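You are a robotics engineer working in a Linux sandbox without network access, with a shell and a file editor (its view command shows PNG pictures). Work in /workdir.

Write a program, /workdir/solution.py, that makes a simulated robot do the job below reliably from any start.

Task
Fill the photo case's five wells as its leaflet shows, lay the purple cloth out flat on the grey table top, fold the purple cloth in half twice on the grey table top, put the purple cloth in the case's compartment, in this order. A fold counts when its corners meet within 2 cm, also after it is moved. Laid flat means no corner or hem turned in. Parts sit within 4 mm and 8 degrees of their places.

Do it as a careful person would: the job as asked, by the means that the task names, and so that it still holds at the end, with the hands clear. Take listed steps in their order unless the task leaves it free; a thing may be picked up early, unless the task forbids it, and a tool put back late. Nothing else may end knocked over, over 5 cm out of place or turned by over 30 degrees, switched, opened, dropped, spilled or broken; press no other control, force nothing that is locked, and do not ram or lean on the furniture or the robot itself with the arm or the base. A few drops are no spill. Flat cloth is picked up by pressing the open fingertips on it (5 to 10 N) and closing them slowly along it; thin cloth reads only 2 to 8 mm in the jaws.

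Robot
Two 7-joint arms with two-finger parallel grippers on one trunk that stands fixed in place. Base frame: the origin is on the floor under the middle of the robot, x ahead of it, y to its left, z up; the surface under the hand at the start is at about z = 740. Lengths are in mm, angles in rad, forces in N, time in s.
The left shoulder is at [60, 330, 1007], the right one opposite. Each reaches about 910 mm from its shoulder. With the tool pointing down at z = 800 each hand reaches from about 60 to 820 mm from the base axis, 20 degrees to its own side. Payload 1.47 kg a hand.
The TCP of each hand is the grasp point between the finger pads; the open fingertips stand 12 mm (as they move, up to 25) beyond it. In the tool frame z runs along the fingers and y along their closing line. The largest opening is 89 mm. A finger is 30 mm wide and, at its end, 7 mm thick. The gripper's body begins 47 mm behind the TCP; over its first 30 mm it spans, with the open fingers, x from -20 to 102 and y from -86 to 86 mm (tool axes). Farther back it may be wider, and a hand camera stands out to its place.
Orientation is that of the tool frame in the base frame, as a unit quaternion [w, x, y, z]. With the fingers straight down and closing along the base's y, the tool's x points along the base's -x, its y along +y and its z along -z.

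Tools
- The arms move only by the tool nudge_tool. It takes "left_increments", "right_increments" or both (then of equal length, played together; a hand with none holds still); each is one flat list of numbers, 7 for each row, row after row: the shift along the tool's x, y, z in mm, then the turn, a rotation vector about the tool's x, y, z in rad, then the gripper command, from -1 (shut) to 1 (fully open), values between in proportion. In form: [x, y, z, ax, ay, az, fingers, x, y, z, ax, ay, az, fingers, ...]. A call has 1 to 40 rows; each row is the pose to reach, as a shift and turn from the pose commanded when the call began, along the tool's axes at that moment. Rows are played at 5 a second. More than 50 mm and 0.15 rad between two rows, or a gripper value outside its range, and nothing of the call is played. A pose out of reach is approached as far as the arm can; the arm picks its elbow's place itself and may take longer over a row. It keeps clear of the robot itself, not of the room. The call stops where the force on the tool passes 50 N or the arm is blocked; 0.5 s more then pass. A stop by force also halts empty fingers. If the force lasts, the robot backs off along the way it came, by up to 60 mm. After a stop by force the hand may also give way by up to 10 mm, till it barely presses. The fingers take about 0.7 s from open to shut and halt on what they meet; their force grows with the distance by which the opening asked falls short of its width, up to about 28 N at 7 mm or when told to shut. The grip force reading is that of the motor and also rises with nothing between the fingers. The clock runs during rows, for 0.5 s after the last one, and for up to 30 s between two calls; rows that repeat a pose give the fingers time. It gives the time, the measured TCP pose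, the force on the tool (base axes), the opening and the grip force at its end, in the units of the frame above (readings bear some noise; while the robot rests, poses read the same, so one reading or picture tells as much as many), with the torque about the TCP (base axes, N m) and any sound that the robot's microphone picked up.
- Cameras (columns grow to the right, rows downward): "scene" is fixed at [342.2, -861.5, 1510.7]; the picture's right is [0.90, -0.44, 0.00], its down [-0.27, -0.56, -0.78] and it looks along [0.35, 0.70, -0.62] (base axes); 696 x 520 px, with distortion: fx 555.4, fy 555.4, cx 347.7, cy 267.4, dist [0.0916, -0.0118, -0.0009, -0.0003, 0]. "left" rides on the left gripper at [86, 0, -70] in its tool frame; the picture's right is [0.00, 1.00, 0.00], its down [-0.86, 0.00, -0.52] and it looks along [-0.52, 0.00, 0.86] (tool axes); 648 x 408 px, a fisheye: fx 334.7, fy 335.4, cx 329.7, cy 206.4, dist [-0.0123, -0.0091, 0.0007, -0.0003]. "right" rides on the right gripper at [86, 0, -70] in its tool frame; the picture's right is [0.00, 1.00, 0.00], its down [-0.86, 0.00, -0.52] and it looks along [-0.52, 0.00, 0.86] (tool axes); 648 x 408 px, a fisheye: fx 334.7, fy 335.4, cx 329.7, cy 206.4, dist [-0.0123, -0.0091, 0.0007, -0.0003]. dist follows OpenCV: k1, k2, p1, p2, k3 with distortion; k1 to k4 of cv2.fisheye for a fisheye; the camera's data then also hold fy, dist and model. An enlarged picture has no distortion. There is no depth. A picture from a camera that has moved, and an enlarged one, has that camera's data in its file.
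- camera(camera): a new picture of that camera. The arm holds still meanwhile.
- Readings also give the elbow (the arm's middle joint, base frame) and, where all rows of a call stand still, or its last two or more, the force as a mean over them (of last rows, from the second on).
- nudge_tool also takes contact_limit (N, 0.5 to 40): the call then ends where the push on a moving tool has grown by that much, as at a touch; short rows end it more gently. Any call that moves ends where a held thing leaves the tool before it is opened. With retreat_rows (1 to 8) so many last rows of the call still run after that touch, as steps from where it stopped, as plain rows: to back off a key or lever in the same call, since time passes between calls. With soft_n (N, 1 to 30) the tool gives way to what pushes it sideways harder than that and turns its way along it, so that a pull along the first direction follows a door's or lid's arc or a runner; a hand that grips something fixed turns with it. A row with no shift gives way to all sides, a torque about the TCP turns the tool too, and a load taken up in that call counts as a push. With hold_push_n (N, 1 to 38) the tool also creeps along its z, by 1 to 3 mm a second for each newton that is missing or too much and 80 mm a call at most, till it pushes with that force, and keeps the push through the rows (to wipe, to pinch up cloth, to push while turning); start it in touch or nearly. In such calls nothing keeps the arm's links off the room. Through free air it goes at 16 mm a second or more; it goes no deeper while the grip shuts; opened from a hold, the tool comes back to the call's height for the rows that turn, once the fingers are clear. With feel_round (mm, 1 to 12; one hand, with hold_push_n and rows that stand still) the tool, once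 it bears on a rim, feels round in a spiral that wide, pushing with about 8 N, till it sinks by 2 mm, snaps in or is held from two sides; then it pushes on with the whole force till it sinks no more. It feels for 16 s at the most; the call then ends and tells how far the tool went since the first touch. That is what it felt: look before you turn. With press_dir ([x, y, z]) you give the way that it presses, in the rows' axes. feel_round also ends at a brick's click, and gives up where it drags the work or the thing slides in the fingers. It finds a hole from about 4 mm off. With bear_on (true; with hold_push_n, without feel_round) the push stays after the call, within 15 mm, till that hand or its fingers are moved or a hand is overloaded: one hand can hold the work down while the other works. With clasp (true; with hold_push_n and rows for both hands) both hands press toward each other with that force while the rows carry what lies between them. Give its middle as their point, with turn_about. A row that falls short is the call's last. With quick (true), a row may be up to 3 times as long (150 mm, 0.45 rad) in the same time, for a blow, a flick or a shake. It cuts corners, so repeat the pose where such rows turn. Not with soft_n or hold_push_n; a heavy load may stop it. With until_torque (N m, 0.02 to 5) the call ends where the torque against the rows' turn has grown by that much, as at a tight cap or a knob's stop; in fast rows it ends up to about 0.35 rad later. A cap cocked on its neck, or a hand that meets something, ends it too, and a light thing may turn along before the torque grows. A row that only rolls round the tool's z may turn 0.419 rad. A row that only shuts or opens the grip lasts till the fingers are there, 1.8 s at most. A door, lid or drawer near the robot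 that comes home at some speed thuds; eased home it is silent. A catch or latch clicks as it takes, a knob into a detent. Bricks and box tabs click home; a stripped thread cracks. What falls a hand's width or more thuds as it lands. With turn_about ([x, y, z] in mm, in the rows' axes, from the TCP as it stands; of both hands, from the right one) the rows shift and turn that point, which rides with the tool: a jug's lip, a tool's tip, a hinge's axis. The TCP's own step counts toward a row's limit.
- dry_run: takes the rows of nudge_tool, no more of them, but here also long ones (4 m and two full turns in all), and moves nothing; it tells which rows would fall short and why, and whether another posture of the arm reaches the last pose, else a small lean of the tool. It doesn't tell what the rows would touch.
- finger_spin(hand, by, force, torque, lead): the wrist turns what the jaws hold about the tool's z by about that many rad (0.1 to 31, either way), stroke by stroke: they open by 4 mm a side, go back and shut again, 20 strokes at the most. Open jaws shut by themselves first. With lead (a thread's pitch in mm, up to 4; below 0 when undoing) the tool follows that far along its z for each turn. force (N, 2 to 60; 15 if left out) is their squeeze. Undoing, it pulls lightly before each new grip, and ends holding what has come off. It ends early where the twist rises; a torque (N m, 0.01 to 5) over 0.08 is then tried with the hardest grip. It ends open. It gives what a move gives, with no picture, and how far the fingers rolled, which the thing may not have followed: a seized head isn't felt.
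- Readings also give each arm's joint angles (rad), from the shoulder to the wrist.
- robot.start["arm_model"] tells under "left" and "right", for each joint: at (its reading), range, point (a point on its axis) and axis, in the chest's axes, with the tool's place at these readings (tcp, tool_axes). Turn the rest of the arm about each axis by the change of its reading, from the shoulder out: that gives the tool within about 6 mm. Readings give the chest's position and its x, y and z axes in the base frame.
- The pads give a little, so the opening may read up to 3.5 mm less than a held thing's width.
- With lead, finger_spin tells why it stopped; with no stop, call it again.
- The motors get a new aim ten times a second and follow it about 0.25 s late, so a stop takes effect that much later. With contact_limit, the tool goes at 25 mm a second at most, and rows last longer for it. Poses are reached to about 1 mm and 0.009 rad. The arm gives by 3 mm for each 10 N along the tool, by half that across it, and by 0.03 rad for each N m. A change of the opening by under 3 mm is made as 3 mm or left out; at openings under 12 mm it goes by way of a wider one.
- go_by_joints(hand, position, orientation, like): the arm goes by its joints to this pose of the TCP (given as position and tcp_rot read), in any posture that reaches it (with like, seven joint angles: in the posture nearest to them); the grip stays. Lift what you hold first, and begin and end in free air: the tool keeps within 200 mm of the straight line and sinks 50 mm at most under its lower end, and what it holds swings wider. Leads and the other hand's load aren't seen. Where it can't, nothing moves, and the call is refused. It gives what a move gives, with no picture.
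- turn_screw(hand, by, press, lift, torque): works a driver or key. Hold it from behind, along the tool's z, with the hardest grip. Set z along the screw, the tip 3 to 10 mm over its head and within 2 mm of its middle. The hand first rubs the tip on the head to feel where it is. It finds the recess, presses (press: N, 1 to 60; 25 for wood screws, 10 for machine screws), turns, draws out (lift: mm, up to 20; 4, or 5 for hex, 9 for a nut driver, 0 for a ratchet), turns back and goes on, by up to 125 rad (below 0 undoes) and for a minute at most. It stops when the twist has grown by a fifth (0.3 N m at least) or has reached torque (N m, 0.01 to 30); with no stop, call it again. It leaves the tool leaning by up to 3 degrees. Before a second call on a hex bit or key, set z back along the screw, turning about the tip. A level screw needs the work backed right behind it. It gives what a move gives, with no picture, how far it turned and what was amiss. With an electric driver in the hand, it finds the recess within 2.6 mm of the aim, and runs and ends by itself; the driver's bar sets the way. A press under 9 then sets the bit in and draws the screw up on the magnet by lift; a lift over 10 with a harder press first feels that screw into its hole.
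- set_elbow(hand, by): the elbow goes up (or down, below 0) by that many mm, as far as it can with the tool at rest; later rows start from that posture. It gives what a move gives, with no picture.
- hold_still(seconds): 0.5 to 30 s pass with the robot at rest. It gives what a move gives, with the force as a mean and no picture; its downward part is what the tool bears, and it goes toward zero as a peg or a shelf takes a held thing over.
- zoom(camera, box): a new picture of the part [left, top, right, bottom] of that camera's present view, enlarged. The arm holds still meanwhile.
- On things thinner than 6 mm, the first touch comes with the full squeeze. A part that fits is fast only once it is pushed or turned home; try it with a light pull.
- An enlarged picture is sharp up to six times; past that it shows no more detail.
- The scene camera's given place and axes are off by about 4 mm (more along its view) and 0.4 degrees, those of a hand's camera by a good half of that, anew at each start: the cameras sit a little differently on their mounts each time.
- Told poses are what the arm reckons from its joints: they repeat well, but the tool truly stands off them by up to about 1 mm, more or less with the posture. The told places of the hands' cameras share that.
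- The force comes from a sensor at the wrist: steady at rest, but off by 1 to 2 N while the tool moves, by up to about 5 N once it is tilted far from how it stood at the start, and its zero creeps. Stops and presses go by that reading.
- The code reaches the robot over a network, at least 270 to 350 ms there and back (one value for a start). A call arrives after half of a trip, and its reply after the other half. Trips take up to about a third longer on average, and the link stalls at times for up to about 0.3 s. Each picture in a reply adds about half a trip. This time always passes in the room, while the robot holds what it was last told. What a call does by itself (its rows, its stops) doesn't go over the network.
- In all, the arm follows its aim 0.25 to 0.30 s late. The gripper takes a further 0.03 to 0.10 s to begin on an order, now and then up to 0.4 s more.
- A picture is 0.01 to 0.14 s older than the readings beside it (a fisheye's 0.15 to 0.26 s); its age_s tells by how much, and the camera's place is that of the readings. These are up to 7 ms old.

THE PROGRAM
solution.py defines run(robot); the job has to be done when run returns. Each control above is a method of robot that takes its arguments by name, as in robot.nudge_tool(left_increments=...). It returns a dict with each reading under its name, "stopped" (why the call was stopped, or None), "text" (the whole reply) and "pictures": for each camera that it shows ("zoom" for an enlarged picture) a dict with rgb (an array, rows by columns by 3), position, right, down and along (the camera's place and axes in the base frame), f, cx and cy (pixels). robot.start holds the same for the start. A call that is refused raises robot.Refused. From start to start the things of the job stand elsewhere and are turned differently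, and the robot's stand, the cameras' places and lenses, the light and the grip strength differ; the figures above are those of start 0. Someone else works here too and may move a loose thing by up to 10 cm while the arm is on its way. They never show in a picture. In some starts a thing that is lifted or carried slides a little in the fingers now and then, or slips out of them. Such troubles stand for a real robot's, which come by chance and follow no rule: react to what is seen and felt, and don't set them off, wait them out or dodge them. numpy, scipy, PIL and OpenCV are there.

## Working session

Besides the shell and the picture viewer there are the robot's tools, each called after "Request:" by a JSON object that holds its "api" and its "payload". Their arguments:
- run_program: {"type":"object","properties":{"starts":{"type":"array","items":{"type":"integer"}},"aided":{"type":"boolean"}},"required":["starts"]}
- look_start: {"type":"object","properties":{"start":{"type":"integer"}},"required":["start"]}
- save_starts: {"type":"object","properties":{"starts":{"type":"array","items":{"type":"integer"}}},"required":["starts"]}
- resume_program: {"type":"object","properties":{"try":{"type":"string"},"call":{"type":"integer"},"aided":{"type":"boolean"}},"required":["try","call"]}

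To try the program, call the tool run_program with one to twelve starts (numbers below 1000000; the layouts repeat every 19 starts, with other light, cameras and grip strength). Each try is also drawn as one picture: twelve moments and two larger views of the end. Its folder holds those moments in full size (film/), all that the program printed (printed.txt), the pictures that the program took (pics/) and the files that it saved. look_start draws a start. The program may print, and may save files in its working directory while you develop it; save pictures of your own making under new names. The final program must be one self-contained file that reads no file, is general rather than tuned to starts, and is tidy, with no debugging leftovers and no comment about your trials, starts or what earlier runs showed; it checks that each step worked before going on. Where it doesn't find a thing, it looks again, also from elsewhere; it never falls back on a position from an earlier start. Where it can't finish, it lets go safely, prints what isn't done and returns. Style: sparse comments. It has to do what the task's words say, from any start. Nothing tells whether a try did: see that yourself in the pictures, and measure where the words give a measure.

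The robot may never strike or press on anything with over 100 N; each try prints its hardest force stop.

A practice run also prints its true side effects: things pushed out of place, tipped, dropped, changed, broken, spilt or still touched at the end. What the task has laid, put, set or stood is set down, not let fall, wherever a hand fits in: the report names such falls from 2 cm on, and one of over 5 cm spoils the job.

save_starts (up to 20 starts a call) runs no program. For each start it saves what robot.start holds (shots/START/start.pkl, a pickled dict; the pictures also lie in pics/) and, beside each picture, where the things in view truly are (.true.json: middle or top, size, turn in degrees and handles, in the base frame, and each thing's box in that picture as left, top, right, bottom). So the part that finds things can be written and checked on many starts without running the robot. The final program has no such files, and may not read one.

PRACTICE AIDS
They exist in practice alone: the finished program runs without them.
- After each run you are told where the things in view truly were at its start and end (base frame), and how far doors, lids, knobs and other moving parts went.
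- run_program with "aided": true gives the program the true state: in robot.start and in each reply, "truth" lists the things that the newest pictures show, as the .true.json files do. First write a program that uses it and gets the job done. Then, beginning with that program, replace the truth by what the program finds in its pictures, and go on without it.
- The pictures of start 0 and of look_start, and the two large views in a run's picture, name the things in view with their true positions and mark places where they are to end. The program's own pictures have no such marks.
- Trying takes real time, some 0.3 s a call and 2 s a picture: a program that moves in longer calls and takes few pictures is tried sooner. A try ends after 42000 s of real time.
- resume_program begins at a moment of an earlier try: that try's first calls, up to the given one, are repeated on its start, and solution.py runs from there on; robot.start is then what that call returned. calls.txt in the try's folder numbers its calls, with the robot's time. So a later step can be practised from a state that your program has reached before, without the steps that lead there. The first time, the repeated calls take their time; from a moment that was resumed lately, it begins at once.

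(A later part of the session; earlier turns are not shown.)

```bash
cd /workdir && cat src/base.py src/motion.py
```

```text
from contextlib import suppress
from functools import cache, cached_property
from itertools import islice, permutations, product

import cv2
import numpy as np
from scipy import ndimage
from scipy.interpolate import BPoly
from scipy.spatial import ConvexHull
from scipy.spatial.transform import Rotation

TABLE_Z = 740.0
UP = np.array([0.0, 0.0, 1.0])
MAX_OPENING = 89.0
CAMERA_IN_TOOL = np.array([86.0, 0.0, -70.0])
CAMERA_PITCH = 31.1
GRIPPER_BODY = np.array([[[-24, -52, -90], [24, 52, -47]], [[-58, -20, -123], [-24, 20, -85]],
                         [[-37, -52, -160], [37, 52, -90]], [[-45, -55, -270], [45, 55, -160]],
                         [[74, -14, -101], [110, 14, -68]]], float)


class GiveUp(Exception):
    """A step cannot be finished."""


# ---------------------------------------------------------------- geometry

def norm(v):
    return float(np.linalg.norm(v))


def unit(v):
    v = np.asarray(v, float)
    return v / np.maximum(np.linalg.norm(v, axis=-1, keepdims=True), 1e-9)


def dot(a, b):
    return (a * b).sum(-1)


def ramp(value, zero, one):
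    return np.clip((value - zero) / (one - zero), 0, 1)


def at(xy, z):
    xy = np.asarray(xy, float)[..., :2]
    return np.concatenate([xy, np.broadcast_to(z, xy.shape[:-1])[..., None]], -1)


def heading(degrees):
    a = np.radians(degrees)
    return np.stack([np.cos(a), np.sin(a)], -1)


def bearing(v):
    return float(np.degrees(np.arctan2(v[1], v[0])))


def wrap(degrees):
    return (degrees + 180.0) % 360.0 - 180.0


def left_of(v):
    return np.array([-v[1], v[0]])


def turn(axis, degrees):
    return Rotation.from_rotvec(unit(axis) * np.radians(degrees)).as_matrix()


def angle_between(a, b):
    return float(np.degrees(np.arccos(np.clip(unit(a) @ unit(b), -1, 1))))


def lattice(low, high, step):
    """Points of a grid, x along its columns."""
    return np.dstack(np.meshgrid(np.arange(low[0], high[0], step), np.arange(low[1], high[1], step))).astype(float)


def tool_axes(yaw, pitch=0.0, roll=0.0):
    """Fingers down, the camera facing `yaw`; pitch swings the fingertips toward that heading."""
    return turn(UP, yaw) @ np.diag([-1.0, 1.0, -1.0]) @ turn([0, 1, 0], -pitch) @ turn([0, 0, 1], roll)


def tip_length(opening):
    """How far the fingertips stand beyond the TCP; the linkage pushes them out as it shuts."""
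    return np.sqrt(55.0 ** 2 - (opening / 2 - 8) ** 2) - 29.5


def upper_side(rot):
    """The way from the lower finger to the upper one; nil if they stand about level."""
    return np.sign(rot[2, 1]) * (abs(rot[2, 1]) > 0.25) * rot[:, 1]


def finger_blocks(opening):
    """Pads and links as (low corner, high corner) in the tool's axes."""
    blocks = np.array([[[-15.5, 0, -41], [15.5, 7, 0]], [[-8, 7, -41], [8, 14, -12]],
                       [[-15, 0, -65], [15, 21, -41]], [[-8, 15, -100], [8, 50, -60]]]) + [0, opening / 2, tip_length(opening)]
    return [*blocks, *np.sort(blocks * [1, -1, 1], axis=1)]


def skin(blocks, step):
    """Points over the faces of blocks."""
    points = []
    for low, high in blocks:
        grid = np.stack(np.meshgrid(*[np.linspace(a, b, int(np.ceil((b - a) / step)) + 1) for a, b in zip(low, high)]), -1)
        points.append(grid[((grid == low) | (grid == high)).any(-1)])
    return np.vstack(points)


@cache
def gripper_points(opening):
    return np.vstack([skin(finger_blocks(opening), 11), skin(GRIPPER_BODY, 24)])


class Prism:
    """The convex hull of some points on the table, up to a height."""

    def __init__(self, points, top):
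        self.sides, self.top = ConvexHull(points).equations, top

    def gap(self, points):
        return (np.asarray(points, float)[..., :2] @ self.sides[:, :2].T + self.sides[:, 2]).max(-1)

    def distance(self, points):
        side, above = self.gap(points), points[..., 2] - self.top
        return np.hypot(np.maximum(side, 0), np.maximum(above, 0)) + np.minimum(np.maximum(side, above), 0)


class Box(Prism):
    """An upright box standing on the table; `yaw` is the heading of its length."""

    def __init__(self, centre, yaw, length, width, top=TABLE_Z):
        self.centre, self.yaw, self.top = np.array(centre[:2], float), yaw, top
        self.half = np.array([length, width]) / 2
        self.axes = np.array([heading(yaw), heading(yaw + 90)])

    def point(self, local):
        return self.centre + np.asarray(local, float) @ self.axes

    def local(self, points):
        return (np.asarray(points, float)[..., :2] - self.centre) @ self.axes.T

    def corners(self):
        return self.point(self.half * [[1, 1], [-1, 1], [-1, -1], [1, -1]])

    def outline(self, per_side=16):
        corners, steps = self.corners(), np.arange(per_side)[:, None, None] / per_side
        return (corners + steps * (np.roll(corners, -1, 0) - corners)).reshape(-1, 2)

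    def gap(self, points):
        """Distance from the footprint, negative inside it."""
        over = np.abs(self.local(points)) - self.half
        return np.linalg.norm(np.maximum(over, 0), axis=-1) + np.minimum(over.max(-1), 0)


# ---------------------------------------------------------------- cameras

class View:
    """A picture with its camera model."""

    def __init__(self, picture, tool=None, mount=None, cast=(0, 0, 0)):
        self.rgb = np.ascontiguousarray(picture["rgb"], np.uint8)
        self.size = np.array(self.rgb.shape[1::-1])
        self.cast = cast
        self.told_origin = np.array(picture["position"], float)
        axes = np.array([picture["right"], picture["down"], picture["along"]], float).T
        u, _, vt = np.linalg.svd(axes)
        self.told_axes = u @ vt
        self.focal = np.array([picture["f"], picture.get("fy", picture["f"])], float)
        self.centre = np.array([picture["cx"], picture["cy"]], float)
        self.model = picture.get("model")
        self.dist = np.array(picture.get("dist", np.zeros(5)), float)
        self.tool = tool
        self.remount(mount)

    def remount(self, mount):
        self.origin, self.axes = self.told_origin, self.told_axes
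        if mount is not None and self.tool is not None:
            tool_rot = self.tool[1]
            self.origin = self.told_origin + tool_rot @ mount[:3]
            self.axes = Rotation.from_rotvec(tool_rot @ mount[3:] / 1000).as_matrix() @ self.told_axes

    @cached_property
    def raw_tone(self):
        red, green, blue = cv2.split(np.log((cv2.GaussianBlur(self.rgb.astype(np.float32), (0, 0), 0.8) + 8) / 160))
        tone = cv2.merge([red - green, green - blue, (red + green + blue) / 3])
        for block in [*finger_blocks(self.tool[2]), GRIPPER_BODY[0]] if self.tool else []:
            points = self.tool[0] + skin([block + [[-1], [1]]], 15) @ self.tool[1].T
            hull = cv2.convexHull(np.int32(np.clip(self.project(points), -9999, 9999)))
            cv2.fillConvexPoly(tone, hull, (np.nan,) * 3)
        return tone

    def tone_at(self, pixels):
        """Logs of red over green, green over blue and brightness; NaN outside the picture and on the gripper."""
        flat = np.asarray(pixels, np.float32).reshape(-1, 2)
        rows = np.zeros((len(flat) // 1024 + 1, 1024, 2), np.float32)
        rows.reshape(-1, 2)[:len(flat)] = np.clip(flat, -9, 9999)
        tone = cv2.remap(self.raw_tone, rows, None, cv2.INTER_LINEAR, borderValue=(np.nan,) * 3)
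        return tone.reshape(-1, 3)[:len(flat)].reshape(np.shape(pixels)[:-1] + (3,)) - np.float32(self.cast)

    def tone(self, points):
        return self.tone_at(self.project(points))

    def _spread(self, theta):
        k, t2 = self.dist, theta * theta
        return 1 + t2 * (k[0] + t2 * (k[1] + t2 * (k[2] + t2 * k[3])))

    def _distort(self, xy):
        k1, k2, p1, p2, k3 = self.dist
        x, y = xy[..., 0], xy[..., 1]
        r2 = np.minimum(x * x + y * y, 1.5)
        gain = 1 + r2 * (k1 + r2 * (k2 + r2 * k3))
        return np.stack([x * gain + 2 * p1 * x * y + p2 * (r2 + 2 * x * x),
                         y * gain + p1 * (r2 + 2 * y * y) + 2 * p2 * x * y], -1)

    def project(self, points):
        local = (np.asarray(points, float) - self.origin) @ self.axes
        if self.model == "fisheye":
            radius = np.maximum(np.hypot(local[..., 0], local[..., 1]), 1e-9)
            theta = np.minimum(np.arctan2(radius, local[..., 2]), 1.6)
            xy = local[..., :2] * (theta * self._spread(theta) / radius)[..., None]
        else:
            xy = local[..., :2] / np.maximum(local[..., 2:], 1e-3)
            if self.model is not None:
                xy = self._distort(xy)
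        return xy * self.focal + self.centre

    def rays(self, pixels):
        seen = (np.asarray(pixels, float) - self.centre) / self.focal
        if self.model == "fisheye":
            radius = np.maximum(np.linalg.norm(seen, axis=-1, keepdims=True), 1e-9)
            theta = radius
            for _ in range(8):
                theta = radius / self._spread(theta)
            local = np.concatenate([seen / radius * np.sin(theta), np.cos(theta)], -1)
        else:
            xy = seen
            if self.model is not None:
                for _ in range(8):
                    xy = xy + seen - self._distort(xy)
            local = np.concatenate([xy, np.ones_like(xy[..., :1])], -1)
        world = local @ self.axes.T
        return world / np.linalg.norm(world, axis=-1, keepdims=True)

    def on_plane(self, pixels, z):
        ray = self.rays(pixels)
        return self.origin + ray * (z - self.origin[2]) / np.minimum(ray[..., 2:], -1e-3)


def largest_blob(mask):
    labels, count = ndimage.label(mask)
    return labels == 1 + np.argmax(np.bincount(labels.ravel())[1:]) if count else mask > 0


def disc(radius):
    return cv2.getStructuringElement(cv2.MORPH_ELLIPSE, (2 * radius + 1, 2 * radius + 1))


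# ---------------------------------------------------------------- motion

UPPER_ARM, FOREARM, WRIST = (52.5, 293.0), (77.5, 342.5), (76.0, 246.0)
TOOL_BALLS = np.array([[0, 0, 5, 18], [0, 35, -55, 30], [0, -35, -55, 30], [0, 25, -120, 42], [0, -25, -120, 42], [-35, 0, -104, 22],
                       [92, 0, -85, 24], [55, 0, -95, 22], [0, 0, -180, 55], [0, 0, -240, 55]], float)


class Posture:
    """An arm with its elbow straight up, for one pose of the tool or a stack of them."""

    def __init__(self, hand, position, rot):
        self.shoulder, self.position, self.rot = hand.shoulder, np.asarray(position, float), rot
        upper, fore, along = np.hypot(*UPPER_ARM), np.hypot(*FOREARM), rot[..., 2]
        back = self.position - WRIST[1] * along - hand.shoulder
        hinge = unit(np.cross(UP, back))
        for _ in range(6):
            self.wrist = back + WRIST[0] * unit(np.cross(hinge, along))
            out, length = unit(at(self.wrist, 0)), np.linalg.norm(self.wrist, axis=-1)
            slope = np.arccos(self.wrist[..., 2] / length)
            lift, drop = (np.arccos(np.clip((a * a + length ** 2 - b * b) / (2 * a * length), -1, 1))
                          for a, b in ((upper, fore), (fore, upper)))
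            tilt = slope + drop + np.arctan2(*FOREARM)
            self.forearm = at(out * np.sin(tilt)[..., None], np.cos(tilt))
            before, hinge = hinge, unit(np.cross(self.forearm, along))
        self.elbow = upper * at(out * np.sin(slope - lift)[..., None], np.cos(slope - lift))
        level, lean = np.cross(UP, out), slope - lift - np.arctan2(*UPPER_ARM)
        twist = np.arctan2(dot(np.cross(level, hinge), self.forearm), dot(level, hinge))
        bend = np.arccos(np.clip(dot(self.forearm, along), -1, 1))
        self.roll = np.arctan2(-dot(hinge, rot[..., 0]), -dot(hinge, rot[..., 1]))
        self.joints = np.stack([hand.sense * np.arctan2(out[..., 1], out[..., 0]), lean, 0 * lean, tilt - lean,
                                hand.sense * twist, bend, hand.sense * self.roll], -1)
        # Radians to spare before a joint's end or a singularity.
        self.ease = np.min([2.9 - np.abs(self.roll), bend - 0.2, 2.45 - bend, 1.9 - np.abs(twist),
                            tilt - lean - 0.75, 3.12 - tilt + lean, 100 * dot(before, hinge) - 99], axis=0)

    @cached_property
    def balls(self):
        """Rows of centre and radius that cover the arm: the gripper first, the upper arm last."""
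        arm = [(self.wrist - reach * self.forearm, 60) for reach in range(0, 301, 60)]
        arm += [(self.elbow * share, 75) for share in (1, 0.66, 0.33, 0)]
        return np.vstack([np.c_[self.position + TOOL_BALLS[:, :3] @ self.rot.T, TOOL_BALLS[:, 3]],
                          [np.r_[self.shoulder + centre, radius] for centre, radius in arm]])


def ball_gap(first, second):
    return float((np.linalg.norm(first[:, None, :3] - second[:, :3], axis=2) - first[:, 3:] - second[:, 3]).min())


class Hand:
    def __init__(self, side, start):
        self.side = side
        model = start["arm_model"][side]
        self.shoulder, self.sense = np.add(model["point"][0], start["chest position"]), np.sign(model["axis"][0][2])
        self.mount, self.cast = np.zeros(6), np.zeros(3)
        self.lens = start["pictures"][side]
        self.read(start)
        self.opening = self.width

    def read(self, reply):
        w, x, y, z = reply[self.side + "_tcp_rot"]
        self.rot = Rotation.from_quat([x, y, z, w]).as_matrix()
        self.pos = np.array(reply[self.side + "_position"], float)
        self.force = np.array(reply[self.side + "_ft_force"], float)
        self.width = float(reply[self.side + "_width"])
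        self.elbow = np.array(reply[self.side + "_elbow"], float) - self.shoulder
        self.joints = np.array(reply[self.side + "_joint angles"], float)
        self.roll = self.sense * self.joints[6]

    def reaches(self, position, rot, spare=0.0):
        return Posture(self, position, rot).ease > spare

    def viewpoint(self):
        """The camera as it stands now, for aiming; it holds no present picture."""
        axes = self.rot @ turn([0, 1, 0], -CAMERA_PITCH)
        return View(dict(self.lens, position=self.pos + self.rot @ CAMERA_IN_TOOL,
                         right=axes[:, 1], down=-axes[:, 0], along=axes[:, 2]))

    def view(self, picture):
        return View(picture, (self.pos, self.rot, self.width), self.mount, self.cast)

    def yaw(self):
        return bearing(self.rot[:, 1]) - 90

    def twist(self, pose=None):
        """The yaw of a pose or of the present one, counted from the arm's own bearing and kept off the wrist's stop."""
        position, rot, *_ = pose or (self.pos, self.rot)
        return np.clip((bearing(rot[:, 1]) - 90 - bearing(position - self.shoulder)) % 360, 60, 300)

    def fingertips(self):
        return self.pos + tip_length(20) * self.rot[:, 2]

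    def rest(self, pose=None):
        return self.shoulder + [330, 40, 20], tool_axes(self.twist(pose)), None

    def vantage(self, target, distance, yaw, pitch=0, off=22):
        """A pose near that yaw in which the camera sees the target, `off` degrees from the fingers' line."""
        axis = at(left_of(self.shoulder - target), 0)
        ways = product((0, 15, -15, 30, -30, 45), range(-180, 180, 20))
        for lean, swerve in sorted(ways, key=lambda way: 3 * abs(way[0]) + abs(way[1])):
            rot = turn(axis, lean) @ tool_axes(yaw + swerve, pitch)
            posture = Posture(self, target - rot @ (CAMERA_IN_TOOL + distance * turn([0, 1, 0], -off)[:, 2]), rot)
            if posture.ease > 0 and norm(posture.wrist[:2]) > 190:
                return posture.position, rot
        raise GiveUp(f"the {self.side} hand cannot get a view of {np.round(target)}")

    def turn_between(self, roll_now, rot_from, position, rot_to):
        """Split a turn into a swing of the tool's z and the roll that stays off the wrist's stop."""
        axis = np.cross(rot_from[:, 2], rot_to[:, 2])
        swing = unit(axis) * np.arctan2(norm(axis), rot_from[:, 2] @ rot_to[:, 2])
        swung = Rotation.from_rotvec(swing).as_matrix() @ rot_from
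        roll = np.arctan2(rot_to[:, 0] @ swung[:, 1], rot_to[:, 0] @ swung[:, 0])
        if abs(roll) > 0.15:
            roll += 2 * np.pi * np.round((Posture(self, position, rot_to).roll - roll_now - roll) / (2 * np.pi))
        return swing, roll, roll_now + roll


class Robot:
    """Moves and pictures in the base frame."""

    def __init__(self, api):
        self.api = api
        self.left, self.right = self.hands = Hand("left", api.start), Hand("right", api.start)

    def note(self, reply):
        self.left.read(reply)
        self.right.read(reply)
        return reply

    def play(self, tracks, **options):
        """Play rows of (position, axes, opening) per hand; False if a call was cut short."""
        count = len(next(iter(tracks.values())))
        first = 0
        while first < count:
            rows, last = {hand: [] for hand in tracks}, first
            while last < min(count, first + 40):
                steps = {hand: np.r_[hand.rot.T @ (track[last][0] - hand.pos),
                                     Rotation.from_matrix(hand.rot.T @ track[last][1]).as_rotvec(),
                                     np.clip(2 * track[last][2] / MAX_OPENING - 1, -1, 1)]
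                         for hand, track in tracks.items()}
                if max(norm(step[3:6]) for step in steps.values()) > 2.9:
                    break
                for hand, step in steps.items():
                    rows[hand] += np.round(step, 5).tolist()
                    hand.opening = tracks[hand][last][2]
                last += 1
            reply = self.note(self.api.nudge_tool(**{hand.side + "_increments": rows[hand] for hand in rows}, **options))
            if reply["stopped"] or any(norm(hand.pos - track[last - 1][0]) > 16 for hand, track in tracks.items()):
                return False
            first = last
        return True

    def rows(self, paths, speed=240.0, spin=0.72):
        """Rows that take hands together through waypoints (position, axes, opening); None keeps a value."""
        tracks = {hand: [] for hand in paths}
        state = {hand: (hand.pos, hand.rot, hand.opening, hand.roll) for hand in paths}
        for index in range(len(next(iter(paths.values())))):
            legs, count = {}, 1
            for hand, path in paths.items():
                pos, rot, opening, wrist = state[hand]
                goal = [old if new is None else new for old, new in zip(state[hand], path[index])]
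                shift = np.asarray(goal[0], float) - pos
                swing, roll, wrist = hand.turn_between(wrist, rot, pos + shift, goal[1])
                legs[hand] = (pos, shift, rot, swing, roll, opening, goal[2] - opening)
                state[hand] = (pos + shift, goal[1], goal[2], wrist)
                count = max(count, int(np.ceil(5 * max(norm(shift) / speed, np.hypot(norm(swing), roll) / spin))))
            for hand, (pos, shift, rot, swing, roll, opening, spread) in legs.items():
                for s in np.arange(1, count + 1) / count:
                    axes = Rotation.from_rotvec(swing * s).as_matrix() @ rot @ turn(UP, np.degrees(roll * s))
                    tracks[hand].append((pos + shift * s, axes, opening + spread * s))
        return tracks

    def follow(self, paths, speed=240.0, settle=1, **options):
        return self.play({hand: track + track[-1:] * settle for hand, track in self.rows(paths, speed).items()}, **options)

    def rearrange(self, goals):
        """Take hands to their goals and an idle one to rest, in the order that keeps the arms apart."""
        def nearest(paths):
            balls = [[Posture(hand, *row[:2]).balls for row in track] for hand, track in self.rows(paths).items()]
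            return round(min(30, *map(ball_gap, *balls)) / 3)

        stay, goals = (None, None, None), {hand: goals.get(hand) or hand.rest() for hand in self.hands}
        orders = [{hand: [goals[hand]] for hand in self.hands}]
        orders += [{first: [goals[first], stay], second: [stay, goals[second]]} for first, second in (self.hands, self.hands[::-1])]
        orders += [{hand: [hand.rest(), hand.rest(goals[hand]), *path] for hand, path in order.items()} for order in orders]
        return self.follow(max(orders, key=nearest))

    def move(self, hand, position=None, rot=None, opening=None, **options):
        return self.follow({hand: [(position, rot, opening)]}, **options)

    def travel(self, hand, position, rot, opening=None, floor=TABLE_Z + 130):
        """Go there by way of a height at which the hand clears what is on the table."""
        path = [(at(hand.pos, floor), None, None)] if hand.pos[2] < floor - 1 else []
        if position[2] < floor:
            path.append((at(position, floor), rot, opening))
        return self.follow({hand: path + [(position, rot, opening)]})

    def untangle(self, hand):
        """In free air, bring an elbow that has drifted round back to the top."""
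        upright = Posture(hand, hand.pos, hand.rot)
        x, y, z, w = Rotation.from_matrix(hand.rot).as_quat()
        with suppress(self.api.Refused):
            if norm(hand.elbow - upright.elbow) > 80:
                self.note(self.api.set_elbow(hand=hand.side, by=float(max(upright.elbow[2] - hand.elbow[2], 10))))
        with suppress(self.api.Refused):
            if norm(hand.elbow - upright.elbow) > 110 or abs(hand.joints[2]) > 1.0:
                self.note(self.api.go_by_joints(hand=hand.side, position=upright.position.tolist(),
                                                orientation=[w, x, y, z], like=upright.joints.tolist()))

    def grip(self, hands, opening, rows=1, settle=1, **options):
        """Open or shut; of jaws held aslant the lower finger stays in its place."""
        tracks = {}
        for hand in hands:
            widths = np.interp(range(1, rows + settle + 1), (0, rows), (hand.opening, opening))
            tracks[hand] = [(hand.pos + upper_side(hand.rot) * (max(width, 4) - max(hand.opening, 4)) / 2, hand.rot, width)
                            for width in widths]
        return self.play(tracks, **options)

    def look(self, hand, bare=False):
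        """A wide picture; unless bare, the gripper is masked in it."""
        picture = self.api.camera(camera=hand.side)["pictures"][hand.side]
        return View(picture, cast=hand.cast) if bare else hand.view(picture)

    def zoom(self, hand, centre, radius):
        """An enlarged picture of the ball of that radius round `centre`."""
        aim = hand.viewpoint()
        pixels, size = aim.project(centre + radius * heading(np.arange(0, 360, 45)) @ aim.axes[:, :2].T), aim.size
        low = np.clip(pixels.min(0), 0, size - 40)
        box = np.r_[low, np.clip(pixels.max(0), low + 39, size - 1)]
        picture = self.api.zoom(camera=hand.side, box=np.round(box).tolist())["pictures"]["zoom"]
        return hand.view(picture)
```

```bash
cd /workdir && cat src/clothplan.py src/clothsee.py src/main.py; cat v/x_flip.py; cat dev.py; cat v/head.py
```

```text
# ---------------------------------------------------------------- planning the cloth's ways

LEANS = np.array([(0, 90), *product((10, 20, 32, 45, 58), range(0, 360, 30))])
LEAN_AXES = np.array([turn(at(heading(way), 0), angle) @ tool_axes(0) for angle, way in LEANS])
BOTH_TIPS_LEVEL = (LEANS[:, 1] % 180 == 90) & (LEANS[:, 0] < 40)
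HOVER = 70.0


def excess(value, scale):
    return (np.maximum(value, 0) / scale) ** 2


class Grasp:
    """One pinch, or two side by side, by which the cloth is drawn along the heading `ahead`."""

    def __init__(self, ahead, opening, hands, spots, flips):
        self.ahead, self.opening, self.hands, self.flips = ahead, opening, hands, flips
        self.start = [(tip, closing + flip, 0) for (tip, closing), flip in zip(spots, flips)]
        tips = np.array([tip[:2] for tip, _ in spots])
        self.middle, self.span = tips.mean(0), norm(tips[0] - tips[-1])
        self.sides = tuple(np.sign((tips - self.middle) @ heading(ahead + 90)))

    def frame(self, middle, ahead, height, span=0, slant=0):
        """Each hand's fingertip point, yaw and roll; with a slant the wrist leads and the fingertips trail."""
        return [(at(middle + side * span / 2 * heading(ahead + 90), TABLE_Z + height), ahead + flip, slant * np.sign(flip))
                for side, flip in zip(self.sides, self.flips)]


class Sheet:
    """Cloth that hangs by `hang` from pinches `span` apart, and is laid by drawing it over the table."""

    def __init__(self, span, hang, run_up, end_height, slant=0):
        self.span, self.hang, self.run_up, self.end_height, self.slant = span, hang, run_up, end_height, slant
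        self.run, self.top = hang + run_up, hang + 22

    def carry(self, grasp, middle, ahead, end, goal, span):
        swing = wrap(goal - ahead)
        steps = np.linspace(0, 1, int(abs(swing) / 25) + 2)[1:]
        return [grasp.frame(middle + s * (end - self.run * heading(goal) - middle), ahead + s * swing, self.top, span) for s in steps]

    def lay(self, grasp, end, goal):
        """A shallow glide first, so that the table sweeps the lower hem backward instead of tucking it under."""
        profile = ((self.run - 8, self.hang + 2, 4, 0), (self.hang - 10, self.hang - 26, 4, 0.3),
                   (36, 36, 1, 1), (0, self.end_height, 0, 1))
        return [grasp.frame(end - back * heading(goal), goal, height, self.span - slack, share * self.slant)
                for back, height, slack, share in profile]


class Planner:
    def __init__(self, robot, room):
        self.robot, self.room = robot, room

    def grasps(self, ahead, opening, spots):
        """Every way to give the spots (place, closing direction) to the hands."""
        spots = [(at(xy, self.room.ground(xy)), closing) for xy, closing in spots]
        if max(self.room.table.gap(tip) for tip, _ in spots) > -8:
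            return []
        return [Grasp(ahead, opening, hands, spots, flips) for hands in permutations(self.robot.hands, len(spots))
                for flips in product((90, -90), repeat=len(spots))]

    def leans(self, hand, tip, yaw, roll, opening, before):
        """The cheapest postures that put the fingertips there and follow on from the one before."""
        rots = turn(UP, yaw) @ turn([1, 0, 0], roll) @ LEAN_AXES
        positions = tip + 14 * np.abs(rots[:, 2:, 0]) * UP - tip_length(opening) * rots[..., 2]
        stack = Posture(hand, positions, rots)
        good, costs = stack.ease > 0, excess(LEANS[:, 0], 65) + excess(0.15 - stack.ease, 0.4)
        if tip[2] < TABLE_Z + 30:
            good &= hand.reaches(positions + HOVER * UP, rots) & (BOTH_TIPS_LEVEL | bool(before and roll))
            costs += LEANS[:, 0] / 40
        if before:
            good &= np.abs(stack.roll - before.roll) < 2.2
            costs += 2 * (1 - rots[..., 2] @ before.rot[:, 2])
        for k in sorted(np.flatnonzero(good), key=costs.__getitem__)[:24]:
            widths = (opening,) if before or roll else (opening, opening / 2, 0)
            if all(self.room.clearance(hand, positions[k] + 6 * UP, rots[k], width) > 4 for width in widths):
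                yield costs[k], Posture(hand, positions[k], rots[k])

    def apart(self, grasp, pair):
        """Whether two arms stay clear of each other in those postures and, near the table, on the way up from them."""
        for rise in (0, HOVER) if pair[0][1].position[2] < TABLE_Z + 60 else (0,):
            arms = [Posture(hand, posture.position + rise * UP, posture.rot).balls for hand, (_, posture) in zip(grasp.hands, pair)]
            if ball_gap(*arms) < 4:
                return False
        return True

    def steer(self, grasp, frames, holding=False):
        """The cost of passing the frames and each hand's poses on the way, or None."""
        total, route = 0.0, {hand: [] for hand in grasp.hands}
        postures = [Posture(hand, hand.pos, hand.rot) if holding else None for hand in grasp.hands]
        for frame in frames:
            for breadth in (1, 16):
                choices = [list(islice(self.leans(hand, *aim, 10 if aim[2] else 30 if before else grasp.opening, before), breadth))
                           for hand, aim, before in zip(grasp.hands, frame, postures)]
                ranked = sorted(product(*choices), key=lambda pair: sum(cost for cost, _ in pair))
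                best = next((pair for pair in ranked if len(pair) == 1 or self.apart(grasp, pair)), None)
                if best:
                    break
            else:
                return None
            total, postures = total + sum(cost for cost, _ in best), [posture for _, posture in best]
            for hand, posture in zip(grasp.hands, postures):
                route[hand].append((posture.position, posture.rot, None))
        return total, route

    def sites(self, sheet, grasp, lure):
        """For each heading, the best places for the pinches to end: (cost, middle, heading)."""
        room, found = self.room, []
        grid = lattice((230, -250), (860, 480), 5)[:, ::3].reshape(-1, 2)
        for goal in range(0, 360, 15):
            ahead, across = heading(goal), heading(goal + 90)
            if sum(side * across @ unit(hand.shoulder[:2]) for hand, side in zip(grasp.hands, grasp.sides)) < -0.8:
                continue
            lying, swept = (Box((16 - back) / 2 * ahead, goal, back + 16, max(sheet.span + 42, 170))
                            for back in (sheet.hang + 16, sheet.run))
            ends = grid[room.table.gap(grid[:, None] + lying.corners()).max(1) < 12]
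            spare = [np.min([thing.gap(ends[:, None] + box.outline(4)).min(1) for thing in room.furniture()]
                            + [box.gap(np.vstack([room.case.corners(), room.case.centre]) - ends[:, None]).min(1)], axis=0) for box in (lying, swept)]
            costs = (excess(room.table.gap(ends[:, None] + lying.corners()).max(1) + 22, 18)
                     + excess(32 - spare[0], 22) + excess(8 - spare[0], 4) + excess(15 - spare[1], 30)
                     + excess(room.table.gap(ends - sheet.run * ahead) + 20, 70)
                     + lure(ends + lying.centre, goal))
            for hand, side in zip(grasp.hands, grasp.sides):
                for back, reach, scale in ((0, 680, 70), (sheet.run, 700 - 0.3 * sheet.top, 140)):
                    distance = np.linalg.norm(ends + side * sheet.span / 2 * across - back * ahead - hand.shoulder[:2], axis=1)
                    costs += excess(distance - reach, scale) + excess(255 - distance, 40)
            for _ in range(2 if len(ends) else 0):
                best = costs.argmin()
                found.append((costs[best], ends[best], goal))
                costs[np.linalg.norm(ends - ends[best], axis=1) < 45] = np.inf
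        return [site for site in found if site[0] < 40]

    def best_way(self, grasps, sheet, lure, frames, holding=False):
        """Of the grasps (cost, grasp) and all sites, the cheapest that the arms can do: (grasp, end, heading, route)."""
        sites, ranked = {}, []
        for cost, grasp in grasps:
            first = (0,) if holding else self.steer(grasp, [grasp.start])
            if first:
                key = frozenset(zip(grasp.hands, grasp.sides))
                if key not in sites:
                    sites[key] = self.sites(sheet, grasp, lure)
                ranked += [(cost + first[0] + price + excess(abs(wrap(goal - grasp.ahead)), 90), grasp, end, goal)
                           for price, end, goal in sites[key]]
        best, solved = (np.inf, None), 0
        for cost, grasp, end, goal in sorted(ranked, key=lambda way: way[0])[:200]:
            if cost > best[0] or solved > 14:
                break
            steered = self.steer(grasp, frames(grasp, end, goal), holding)
            if steered:
                best, solved = min(best, (cost + steered[0], (grasp, end, goal, steered[1])), key=lambda way: way[0]), solved + 1
        if best[1]:  # dev
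            say("  way", best[0], [(h.side[0], t.round().tolist()[:2], round(y)) for h, (t, y, _) in zip(best[1][0].hands, best[1][0].start)], round(best[1][0].ahead), "->", best[1][1], best[1][2], [[round(angle_between(p[1][:, 2], -UP)) for p in r] for r in best[1][3].values()])
        return best[1]


# ---------------------------------------------------------------- seeing the cloth

CLOTH_SIDE = 340.0


def fit_line(points):
    middle = points.mean(0)
    return middle, np.linalg.svd(points - middle, full_matrices=False)[2][0]


def crossing(first, second):
    steps = np.linalg.lstsq(np.array([first[1], -second[1]]).T, second[0] - first[0], rcond=None)[0]
    return first[0] + steps[0] * first[1]


class Tip:
    """A point of the cloth's outline that juts out; `flaw` is near 0 for a crisp right angle."""

    def __init__(self, outline, index):
        self.index = index
        around = np.take(outline, np.arange(index - 35, index + 36), axis=0, mode="wrap")
        lines = fit_line(around[:26]), fit_line(around[-26:])
        self.sides = [line[1] * np.sign(line[1] @ (line[0] - outline[index])) for line in lines]
        self.angle = angle_between(*self.sides)
        self.xy = around[27 + np.argmin(around[27:44] @ sum(self.sides))]
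        self.blunt = min(norm(crossing(*lines) - self.xy), 40.0)
        self.corner = crossing(*lines) if self.blunt < 12 else self.xy
        self.flaw = max(self.blunt - 4, 0) / 10 + min(max(abs(self.angle - 90) - 6, 0) / 15, 3)


class Silhouette:
    """The cloth as seen from above, on the plane at height z; its outline runs counter-clockwise in 2 mm steps."""

    def __init__(self, view, middle, z):
        grid = lattice(middle - 340, middle + 340, 1)
        self.view, self.low, self.z = view, grid[0, 0], z
        purple = np.uint8(likeness(view.tone(at(grid, z)), "purple") > 0.7)
        self.mask = np.uint8(ndimage.binary_fill_holes(largest_blob(cv2.morphologyEx(purple, cv2.MORPH_CLOSE, disc(3)))))
        self.share = self.mask.sum() / CLOTH_SIDE ** 2
        if self.share < 0.03:
            return
        self.centre = grid[self.mask > 0].mean(0)
        self.depths = cv2.distanceTransform(self.mask, cv2.DIST_L2, 5) - cv2.distanceTransform(1 - self.mask, cv2.DIST_L2, 5)
        contour = max(cv2.findContours(self.mask, cv2.RETR_EXTERNAL, cv2.CHAIN_APPROX_NONE)[0], key=len)
        contour = ndimage.gaussian_filter1d(contour[:, 0] + self.low, 1.0, axis=0, mode="wrap")
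        length = np.r_[0, np.cumsum(np.linalg.norm(np.diff(contour, axis=0), axis=1))]
        self.outline = np.stack([np.interp(np.arange(length[-1], 0, -2.0), length, column) for column in contour.T], -1)
        back, ahead = (np.roll(self.outline, k, 0) - self.outline for k in (20, -20))
        inner = np.arctan2(ahead[:, 0] * back[:, 1] - ahead[:, 1] * back[:, 0], dot(ahead, back)) % (2 * np.pi)
        sharpest = inner == ndimage.minimum_filter1d(inner, 41, mode="wrap")
        self.tips = [Tip(self.outline, i) for i in np.flatnonzero(sharpest & (inner < np.radians(145)))]

    def depth(self, points):
        """How far inside the outline the points lie."""
        column, row = np.moveaxis(np.clip(np.round(np.asarray(points)[..., :2] - self.low).astype(int), 0, 679), -1, 0)
        return self.depths[row, column]

    def bulge(self, first, second):
        """How far the outline strays from the straight line on its way from one tip to the other."""
        arc = np.roll(self.outline, -first.index, 0)[:(second.index - first.index) % len(self.outline)]
        return np.abs((first.corner - arc) @ left_of(unit(second.corner - first.corner))).max()

    @cached_property
    def edges(self):
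        """Start and end of the four straight sides that fit the outline, counter-clockwise."""
        corners = cv2.boxPoints(cv2.minAreaRect(np.float32(self.outline))).astype(float)
        for _ in range(2):
            marks = np.linspace(corners, np.roll(corners, -1, 0), 31, axis=1)[:, 3:-3]
            lines = [fit_line(side) for side in self.outline[np.linalg.norm(marks[:, :, None] - self.outline, axis=3).argmin(2)]]
            corners = np.array([crossing(lines[k - 1], lines[k]) for k in range(4)])
        return np.stack([corners, np.roll(corners, -1, 0)], 1)

    def is_oblong(self, short, long, waves, blunt):
        """Whether the sides' lengths lie in these ranges, with the outline and the corners that near to them."""
        lengths = np.sort([length_of(edge) for edge in self.edges])
        depths = self.depth(np.linspace(self.edges[:, 0], self.edges[:, 1], 31))
        say("  oblong", lengths, np.abs(depths[4:-4]).max(), depths.max(), depths.min())
        return (short[0] < lengths[0] and lengths[1] < short[1] and long[0] < lengths[2] and lengths[3] < long[1]
                and max(depths.max(), -depths[4:-4].min()) < waves and depths.min() > -blunt)

    def inside_middle(self, edge, inset):
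        """The point that far in from the middle of an edge."""
        along = unit(edge[1] - edge[0])
        return edge.mean(0) + (inset - self.depth(edge.mean(0) + np.outer(range(-25, 26, 5), along)).mean()) * left_of(along)

    def matches(self, view, xy):
        """Whether the picture still shows this outline round that point."""
        grid = lattice(xy[:2] - 130, xy[:2] + 130, 3)
        tone, depth = view.tone(at(grid, self.z)), self.depth(grid)
        telling = np.isfinite(tone[..., 0]) & (np.abs(depth) > 8) & (np.abs(depth) < 22)
        wrong = ((likeness(tone, "purple") > 0.5) != (depth > 0)) & telling
        say("  match", wrong.sum(), telling.sum())
        return wrong.sum() <= 0.1 * telling.sum()


def clings(view, hand):
    """Whether cloth hides a good part of a finger pad."""
    pads = [hand.pos + skin([block + [[2], [-2]]], 4) @ hand.rot.T for block in finger_blocks(hand.width)[::4]]
    return any((likeness(view.tone(pad), "purple") > 0.7).mean() > 0.3 for pad in pads)


def length_of(edge):
    return norm(edge[1] - edge[0])


def facing(edge):
    return bearing(edge[1] - edge[0]) - 90


# ---------------------------------------------------------------- the job

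STEPS = ["fill the wells", "lay the cloth flat", "fold the cloth", "fold the cloth again", "put the cloth in the compartment"]
CLOTH_TRIES = 4


class Job:
    def __init__(self, api):
        self.robot = Robot(api)
        self.room = Room(self.robot)
        self.packer, self.folder = Packer(self.robot, self.room), Folder(self.robot, self.room)
        self.done = 0

    def uncover_wells(self):
        robot, room = self.robot, self.room
        for yaw in (-70, -110, -70, -200, -290):
            robot.follow({robot.left: [robot.left.rest()]})
            if room.measure_wells(yaw):
                return
            if room.heap.gap(room.foam().outline()).min() < 0:
                self.folder.draw_out(self.folder.survey())
            robot.rearrange({})
            room.survey()
        raise GiveUp("the wells were not found")

    def lay_flat(self, shape):
        folder = self.folder
        if not folder.is_flat(shape):
            shape = folder.flatten(shape)
        if not self.robot.left.mount.any():
            shape = folder.calibrate(shape)
        if folder.square_up(shape):
            shape = folder.survey()
        return shape if folder.is_flat(shape) else folder.flatten(shape)

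    def fold_and_stow(self, shape):
        """Go on from the flat cloth for as long as each step is seen to have worked, or to have changed nothing."""
        folder = self.folder
        looks = {2: folder.is_flat, 3: folder.is_strip, 4: folder.is_packet, 5: folder.is_stowed}
        self.done = 2
        for _ in range(8):
            say("PHASE", STEPS[self.done])
            if not (folder.stow(shape) if self.done == 4 else folder.fold(shape, self.done == 2)):
                break
            shape = folder.survey(TABLE_Z + 4.5 * self.done - 4)
            if looks[self.done + 1](shape):
                self.done += 1
            elif not looks[self.done](shape):
                break
            if self.done == len(STEPS):
                return shape
        self.done = 1
        return shape

    def work(self):
        robot, packer, folder = self.robot, self.packer, self.folder
        self.room.survey()
        self.uncover_wells()
        packer.fill(KINDS)
        self.done = 1
        say("PHASE", STEPS[self.done])
        packer.make_room()
        shape = self.fold_and_stow(self.lay_flat(folder.survey()))
        for _ in range(CLOTH_TRIES - 1):
            if self.done < len(STEPS):
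                say("PHASE again")
                folder.draw_out(shape)
                shape = self.fold_and_stow(self.lay_flat(folder.survey()))
        if self.done < len(STEPS):
            raise GiveUp("the cloth would not fold neatly")
        say("PHASE check")
        robot.rearrange({})
        packer.fill(packer.unseated(KINDS))

    def withdraw(self):
        """Set down whatever is still held and take the hands clear."""
        robot = self.robot
        if any(map(holds_cloth, robot.hands)):
            self.folder.put_down()
        for hand in robot.hands:
            if hand.width > hand.opening + 3:
                robot.move(hand, at(hand.pos, TABLE_Z + 25), speed=25, contact_limit=3)
                robot.grip([hand], hand.width + 14, rows=3)
                robot.move(hand, hand.pos + 100 * UP, speed=120)
        robot.rearrange({})


def run(robot):
    robot = Spy(robot)  # dev
    job = Job(robot)
    try:
        job.work()
        print("Done: the wells are filled and the cloth lies folded in the compartment.")
    except (GiveUp, robot.Refused) as trouble:
        print(f"Stopped: {trouble}. Not done: {', '.join(STEPS[job.done:] or STEPS[:1])}.")
        say("STOPPED", trouble)
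    except Exception:  # dev
        say(__import__("traceback").format_exc())
    with suppress(GiveUp, robot.Refused):
        job.withdraw()
    say("END", job.done, Spy.me.state["t"])

Spy.cap=70*60
def _work(self):
    x=Spy.me; f=self.folder; f.chance=np.random.default_rng(x.no)
    self.room.survey(); self.done=1; self.packer.make_room()
    s=f.survey()
    while 1:
        s=self.fold_and_stow(self.lay_flat(s))
        if self.done==5: say('SUCCESS')
        say('PHASE again'); f.draw_out(s); s=f.survey()
Job.work=_work
_survey0=Folder.survey
def _survey(self,z=TABLE_Z+2,yaw=180):
    s=_survey0(self,z,yaw); x=Spy.me; C=np.array(x.truth['purple cloth']['own_corners'])
    hand=self.robot.left if norm(self.robot.left.pos-s.view.tool[0])<1 else self.robot.right
    if z>TABLE_Z+3:
        done=[]
        for c in C:
            if all(norm(c-d)>60 for d in done): done.append(c); self.robot.zoom(hand,c,60)
    elif s.share>0.90 and yaw==180 and sys._getframe(1).f_code.co_name=='flatten':
        bad=[q for q in s.edges[:,0] if (c:=C[np.linalg.norm(C[:,:2]-q,axis=1).argmin()])[2]>745 or c[2]>742.5 and 12<norm(c[:2]-q)<45]
        if bad:
            say('IRON',[q.round().tolist() for q in bad],s.depth(np.array(bad)))
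            for q in bad: self.robot.zoom(hand,at(q,745),60)
            for q in bad: self.iron(s,q); x.cloth()
            s=_survey0(self,z,yaw)
    return s
Folder.survey=_survey
_pinch0=Folder.pinch
def _pinch(self,grasp,route,shape=None,double=False):
    if not double: self.trials=0; return _pinch0(self,grasp,route,shape)
    self.TENT=[(18,11),(24,11),(13,11),(18,16)][self.chance.integers(4)]; say('TENT',self.TENT)
    return _pinch0(self,grasp,route,shape,True)
Folder.pinch=_pinch
"""helpers for experiments"""
import sys,time,pickle,os,json
for _f in open('/workdir/src/ORDER').read().split(): exec(compile(open(f'/workdir/src/{_f}.py').read(),_f+'.py','exec'))
class Spy:
    """logs calls; keeps the truth if there is one"""
    def __init__(s,api):
        Spy.me=s; s._a=api; s.start=dict(api.start); s.Refused=api.Refused; s.n=0; s.truth={}; s.pics=[]; s.state=s.start
        s.no=int(os.getcwd().split('start')[-1]); s0=f'/workdir/v/start{s.no}.pkl'
        if s.start.get('t')==0: pickle.dump(s.start,open(s0,'wb'))
        else:
            s0=pickle.load(open(s0,'rb')); s.start['arm_model']=s0['arm_model']; s.start['pictures']=s0['pictures']
        s.log=open('log.txt','w',buffering=1); s._t(s.start); s.t0=time.time()
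        if 'left_position' not in s.start: s.start.update({k:v for k,v in s.hold_still(seconds=0.5).items() if k!='pictures'})
    def _t(s,r):
        for t in r.get('truth') or []: s.truth[t['name']]=t
    def say(s,*a): print(*a,file=s.log)
    def __getattr__(s,name):
        def call(**kw):
            if time.time()-s.t0>getattr(Spy,'cap',9e9): Spy.cap=9e9; raise GiveUp('CAP')
            t=time.time(); r=getattr(s._a,name)(**kw); s.n+=1; s._t(r)
            opts={k:(len(v)//7 if k.endswith('increments') else np.round(v).tolist() if k=='box' else v) for k,v in kw.items()}
            line=f"[{s.n}] {name} {opts} real={time.time()-t:.1f}/{time.time()-s.t0:.0f}".replace('_increments','').replace("'",'').replace('nudge_tool ','')
            if 'left_position' in r:
                s.state=r
                line+=f" t={r['t']}"
                for h in ('left','right'):
                    if h+'_increments' in kw or kw.get('hand')==h: line+=f" {h[0].upper()}{r[h+'_position']} F{r[h+'_ft_force']} w{r[h+'_width']} q{np.round(r[h+'_joint angles'],1).tolist()}".replace(', ',',')
                extra=[l for l in r['text'].split('\n') if not l.startswith(('left_','right_','t:','chest','left joints','right joints'))]
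                if extra: line+=' !! '+str(extra)[:170]
            elif name=='dry_run': line+=r['text']
            for c,p in r.get('pictures',{}).items():
                side=kw.get('camera'); q=dict(p); q['rgb']=cv2.imencode('.png',p['rgb'])[1]
                q.update(n=s.n,side=side,truth=dict(s.truth),tool=[s.state.get(f'{side}_{k}') for k in ('position','tcp_rot','width')])
                os.makedirs('pk',exist_ok=True); pickle.dump(q,open(f'pk/{s.n:03d}.pkl','wb'))
            s.say(line)
            return r
        return call
    def cloth(s):
        t=s.truth.get('purple cloth')
        if t: s.say('   true',np.int32(t['own_corners']).tolist(),t['lies_open'],t['top_z'],'d',[round(norm(np.subtract(t['own_corners'][i],t['own_corners'][j]))) for i,j in ((0,1),(1,2),(2,3),(3,0),(0,2),(1,3))]); return np.array(t['own_corners'])
def cam_pose(cam_at,yaw,pitch):
    R=tool_axes(yaw,pitch); return np.array(cam_at,float)-R@CAMERA_IN_TOOL,R
def load(f):
    q=pickle.load(open(f,'rb')); q['rgb']=cv2.imdecode(q['rgb'],1); tool=None
    if q['tool'][0] is not None:
        w,x,y,z=q['tool'][1]; tool=(np.array(q['tool'][0]),Rotation.from_quat([x,y,z,w]).as_matrix(),q['tool'][2])
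    v=View(q,tool); v.truth=q['truth']; v.side=q['side']; v.n=q['n']; v.width=q['tool'][2]; return v

def say(*a): print(*[np.round(x,1).tolist() if isinstance(x,(np.ndarray,float)) else x for x in a],file=Spy.me.log if hasattr(Spy,'me') else sys.stdout)
class TrueRoom:
    def __init__(s,x):
        sys.path.insert(0,'/workdir'); T={}
        for c in ['scene','left','right']:
            for t in json.load(open(f'/workdir/shots/{x.no%19}/pics/000_{c}.true.json'))['things']: T[t['name']]=t
        s.table=Box(T['grey table top']['top'],0,787,910); c=T['orange photo case']; s.case=Box(c['centre'],c['yaw']+90,336,216,766); s.cloth=np.array(T['purple cloth']['centre'][:2])
import glob
def views(d): return [load(f) for f in sorted(glob.glob(d+'/pk/*.pkl'))]
exec(open('/workdir/exp.py').read())
import traceback
def setup(api):
    global x,b,room,f,L,R
    x=Spy(api); b=Robot(x); room=Room(b); T=TrueRoom(x)
    room.table,room.case=T.table,T.case; room.check_case=lambda v:0; room.look_for_case=lambda:0
    C=x.cloth()[:,:2]; room.cloth=np.array(x.truth['purple cloth']['centre'][:2]); f=Folder(b,room); L,R=b.hands
def rep(n,hands=()):
    t=x.truth['purple cloth']; C=np.array(t['own_corners']); a=heading(f.ahead); m=C.mean(0); D=C-m
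    say(n,'at',m.round(),'fwd',(D[:,:2]@a).round(),'lat',(D[:,:2]@left_of(a)).round(),'z',D[:,2].round(),'max',round(np.linalg.norm(C[:,None]-C,axis=2).max()),'top',t['top_z'],L.width,R.width)
    for h in hands: closeup(b,h)
def run(api):
    setup(api)
    try: go()
    except Exception: say(traceback.format_exc())
```

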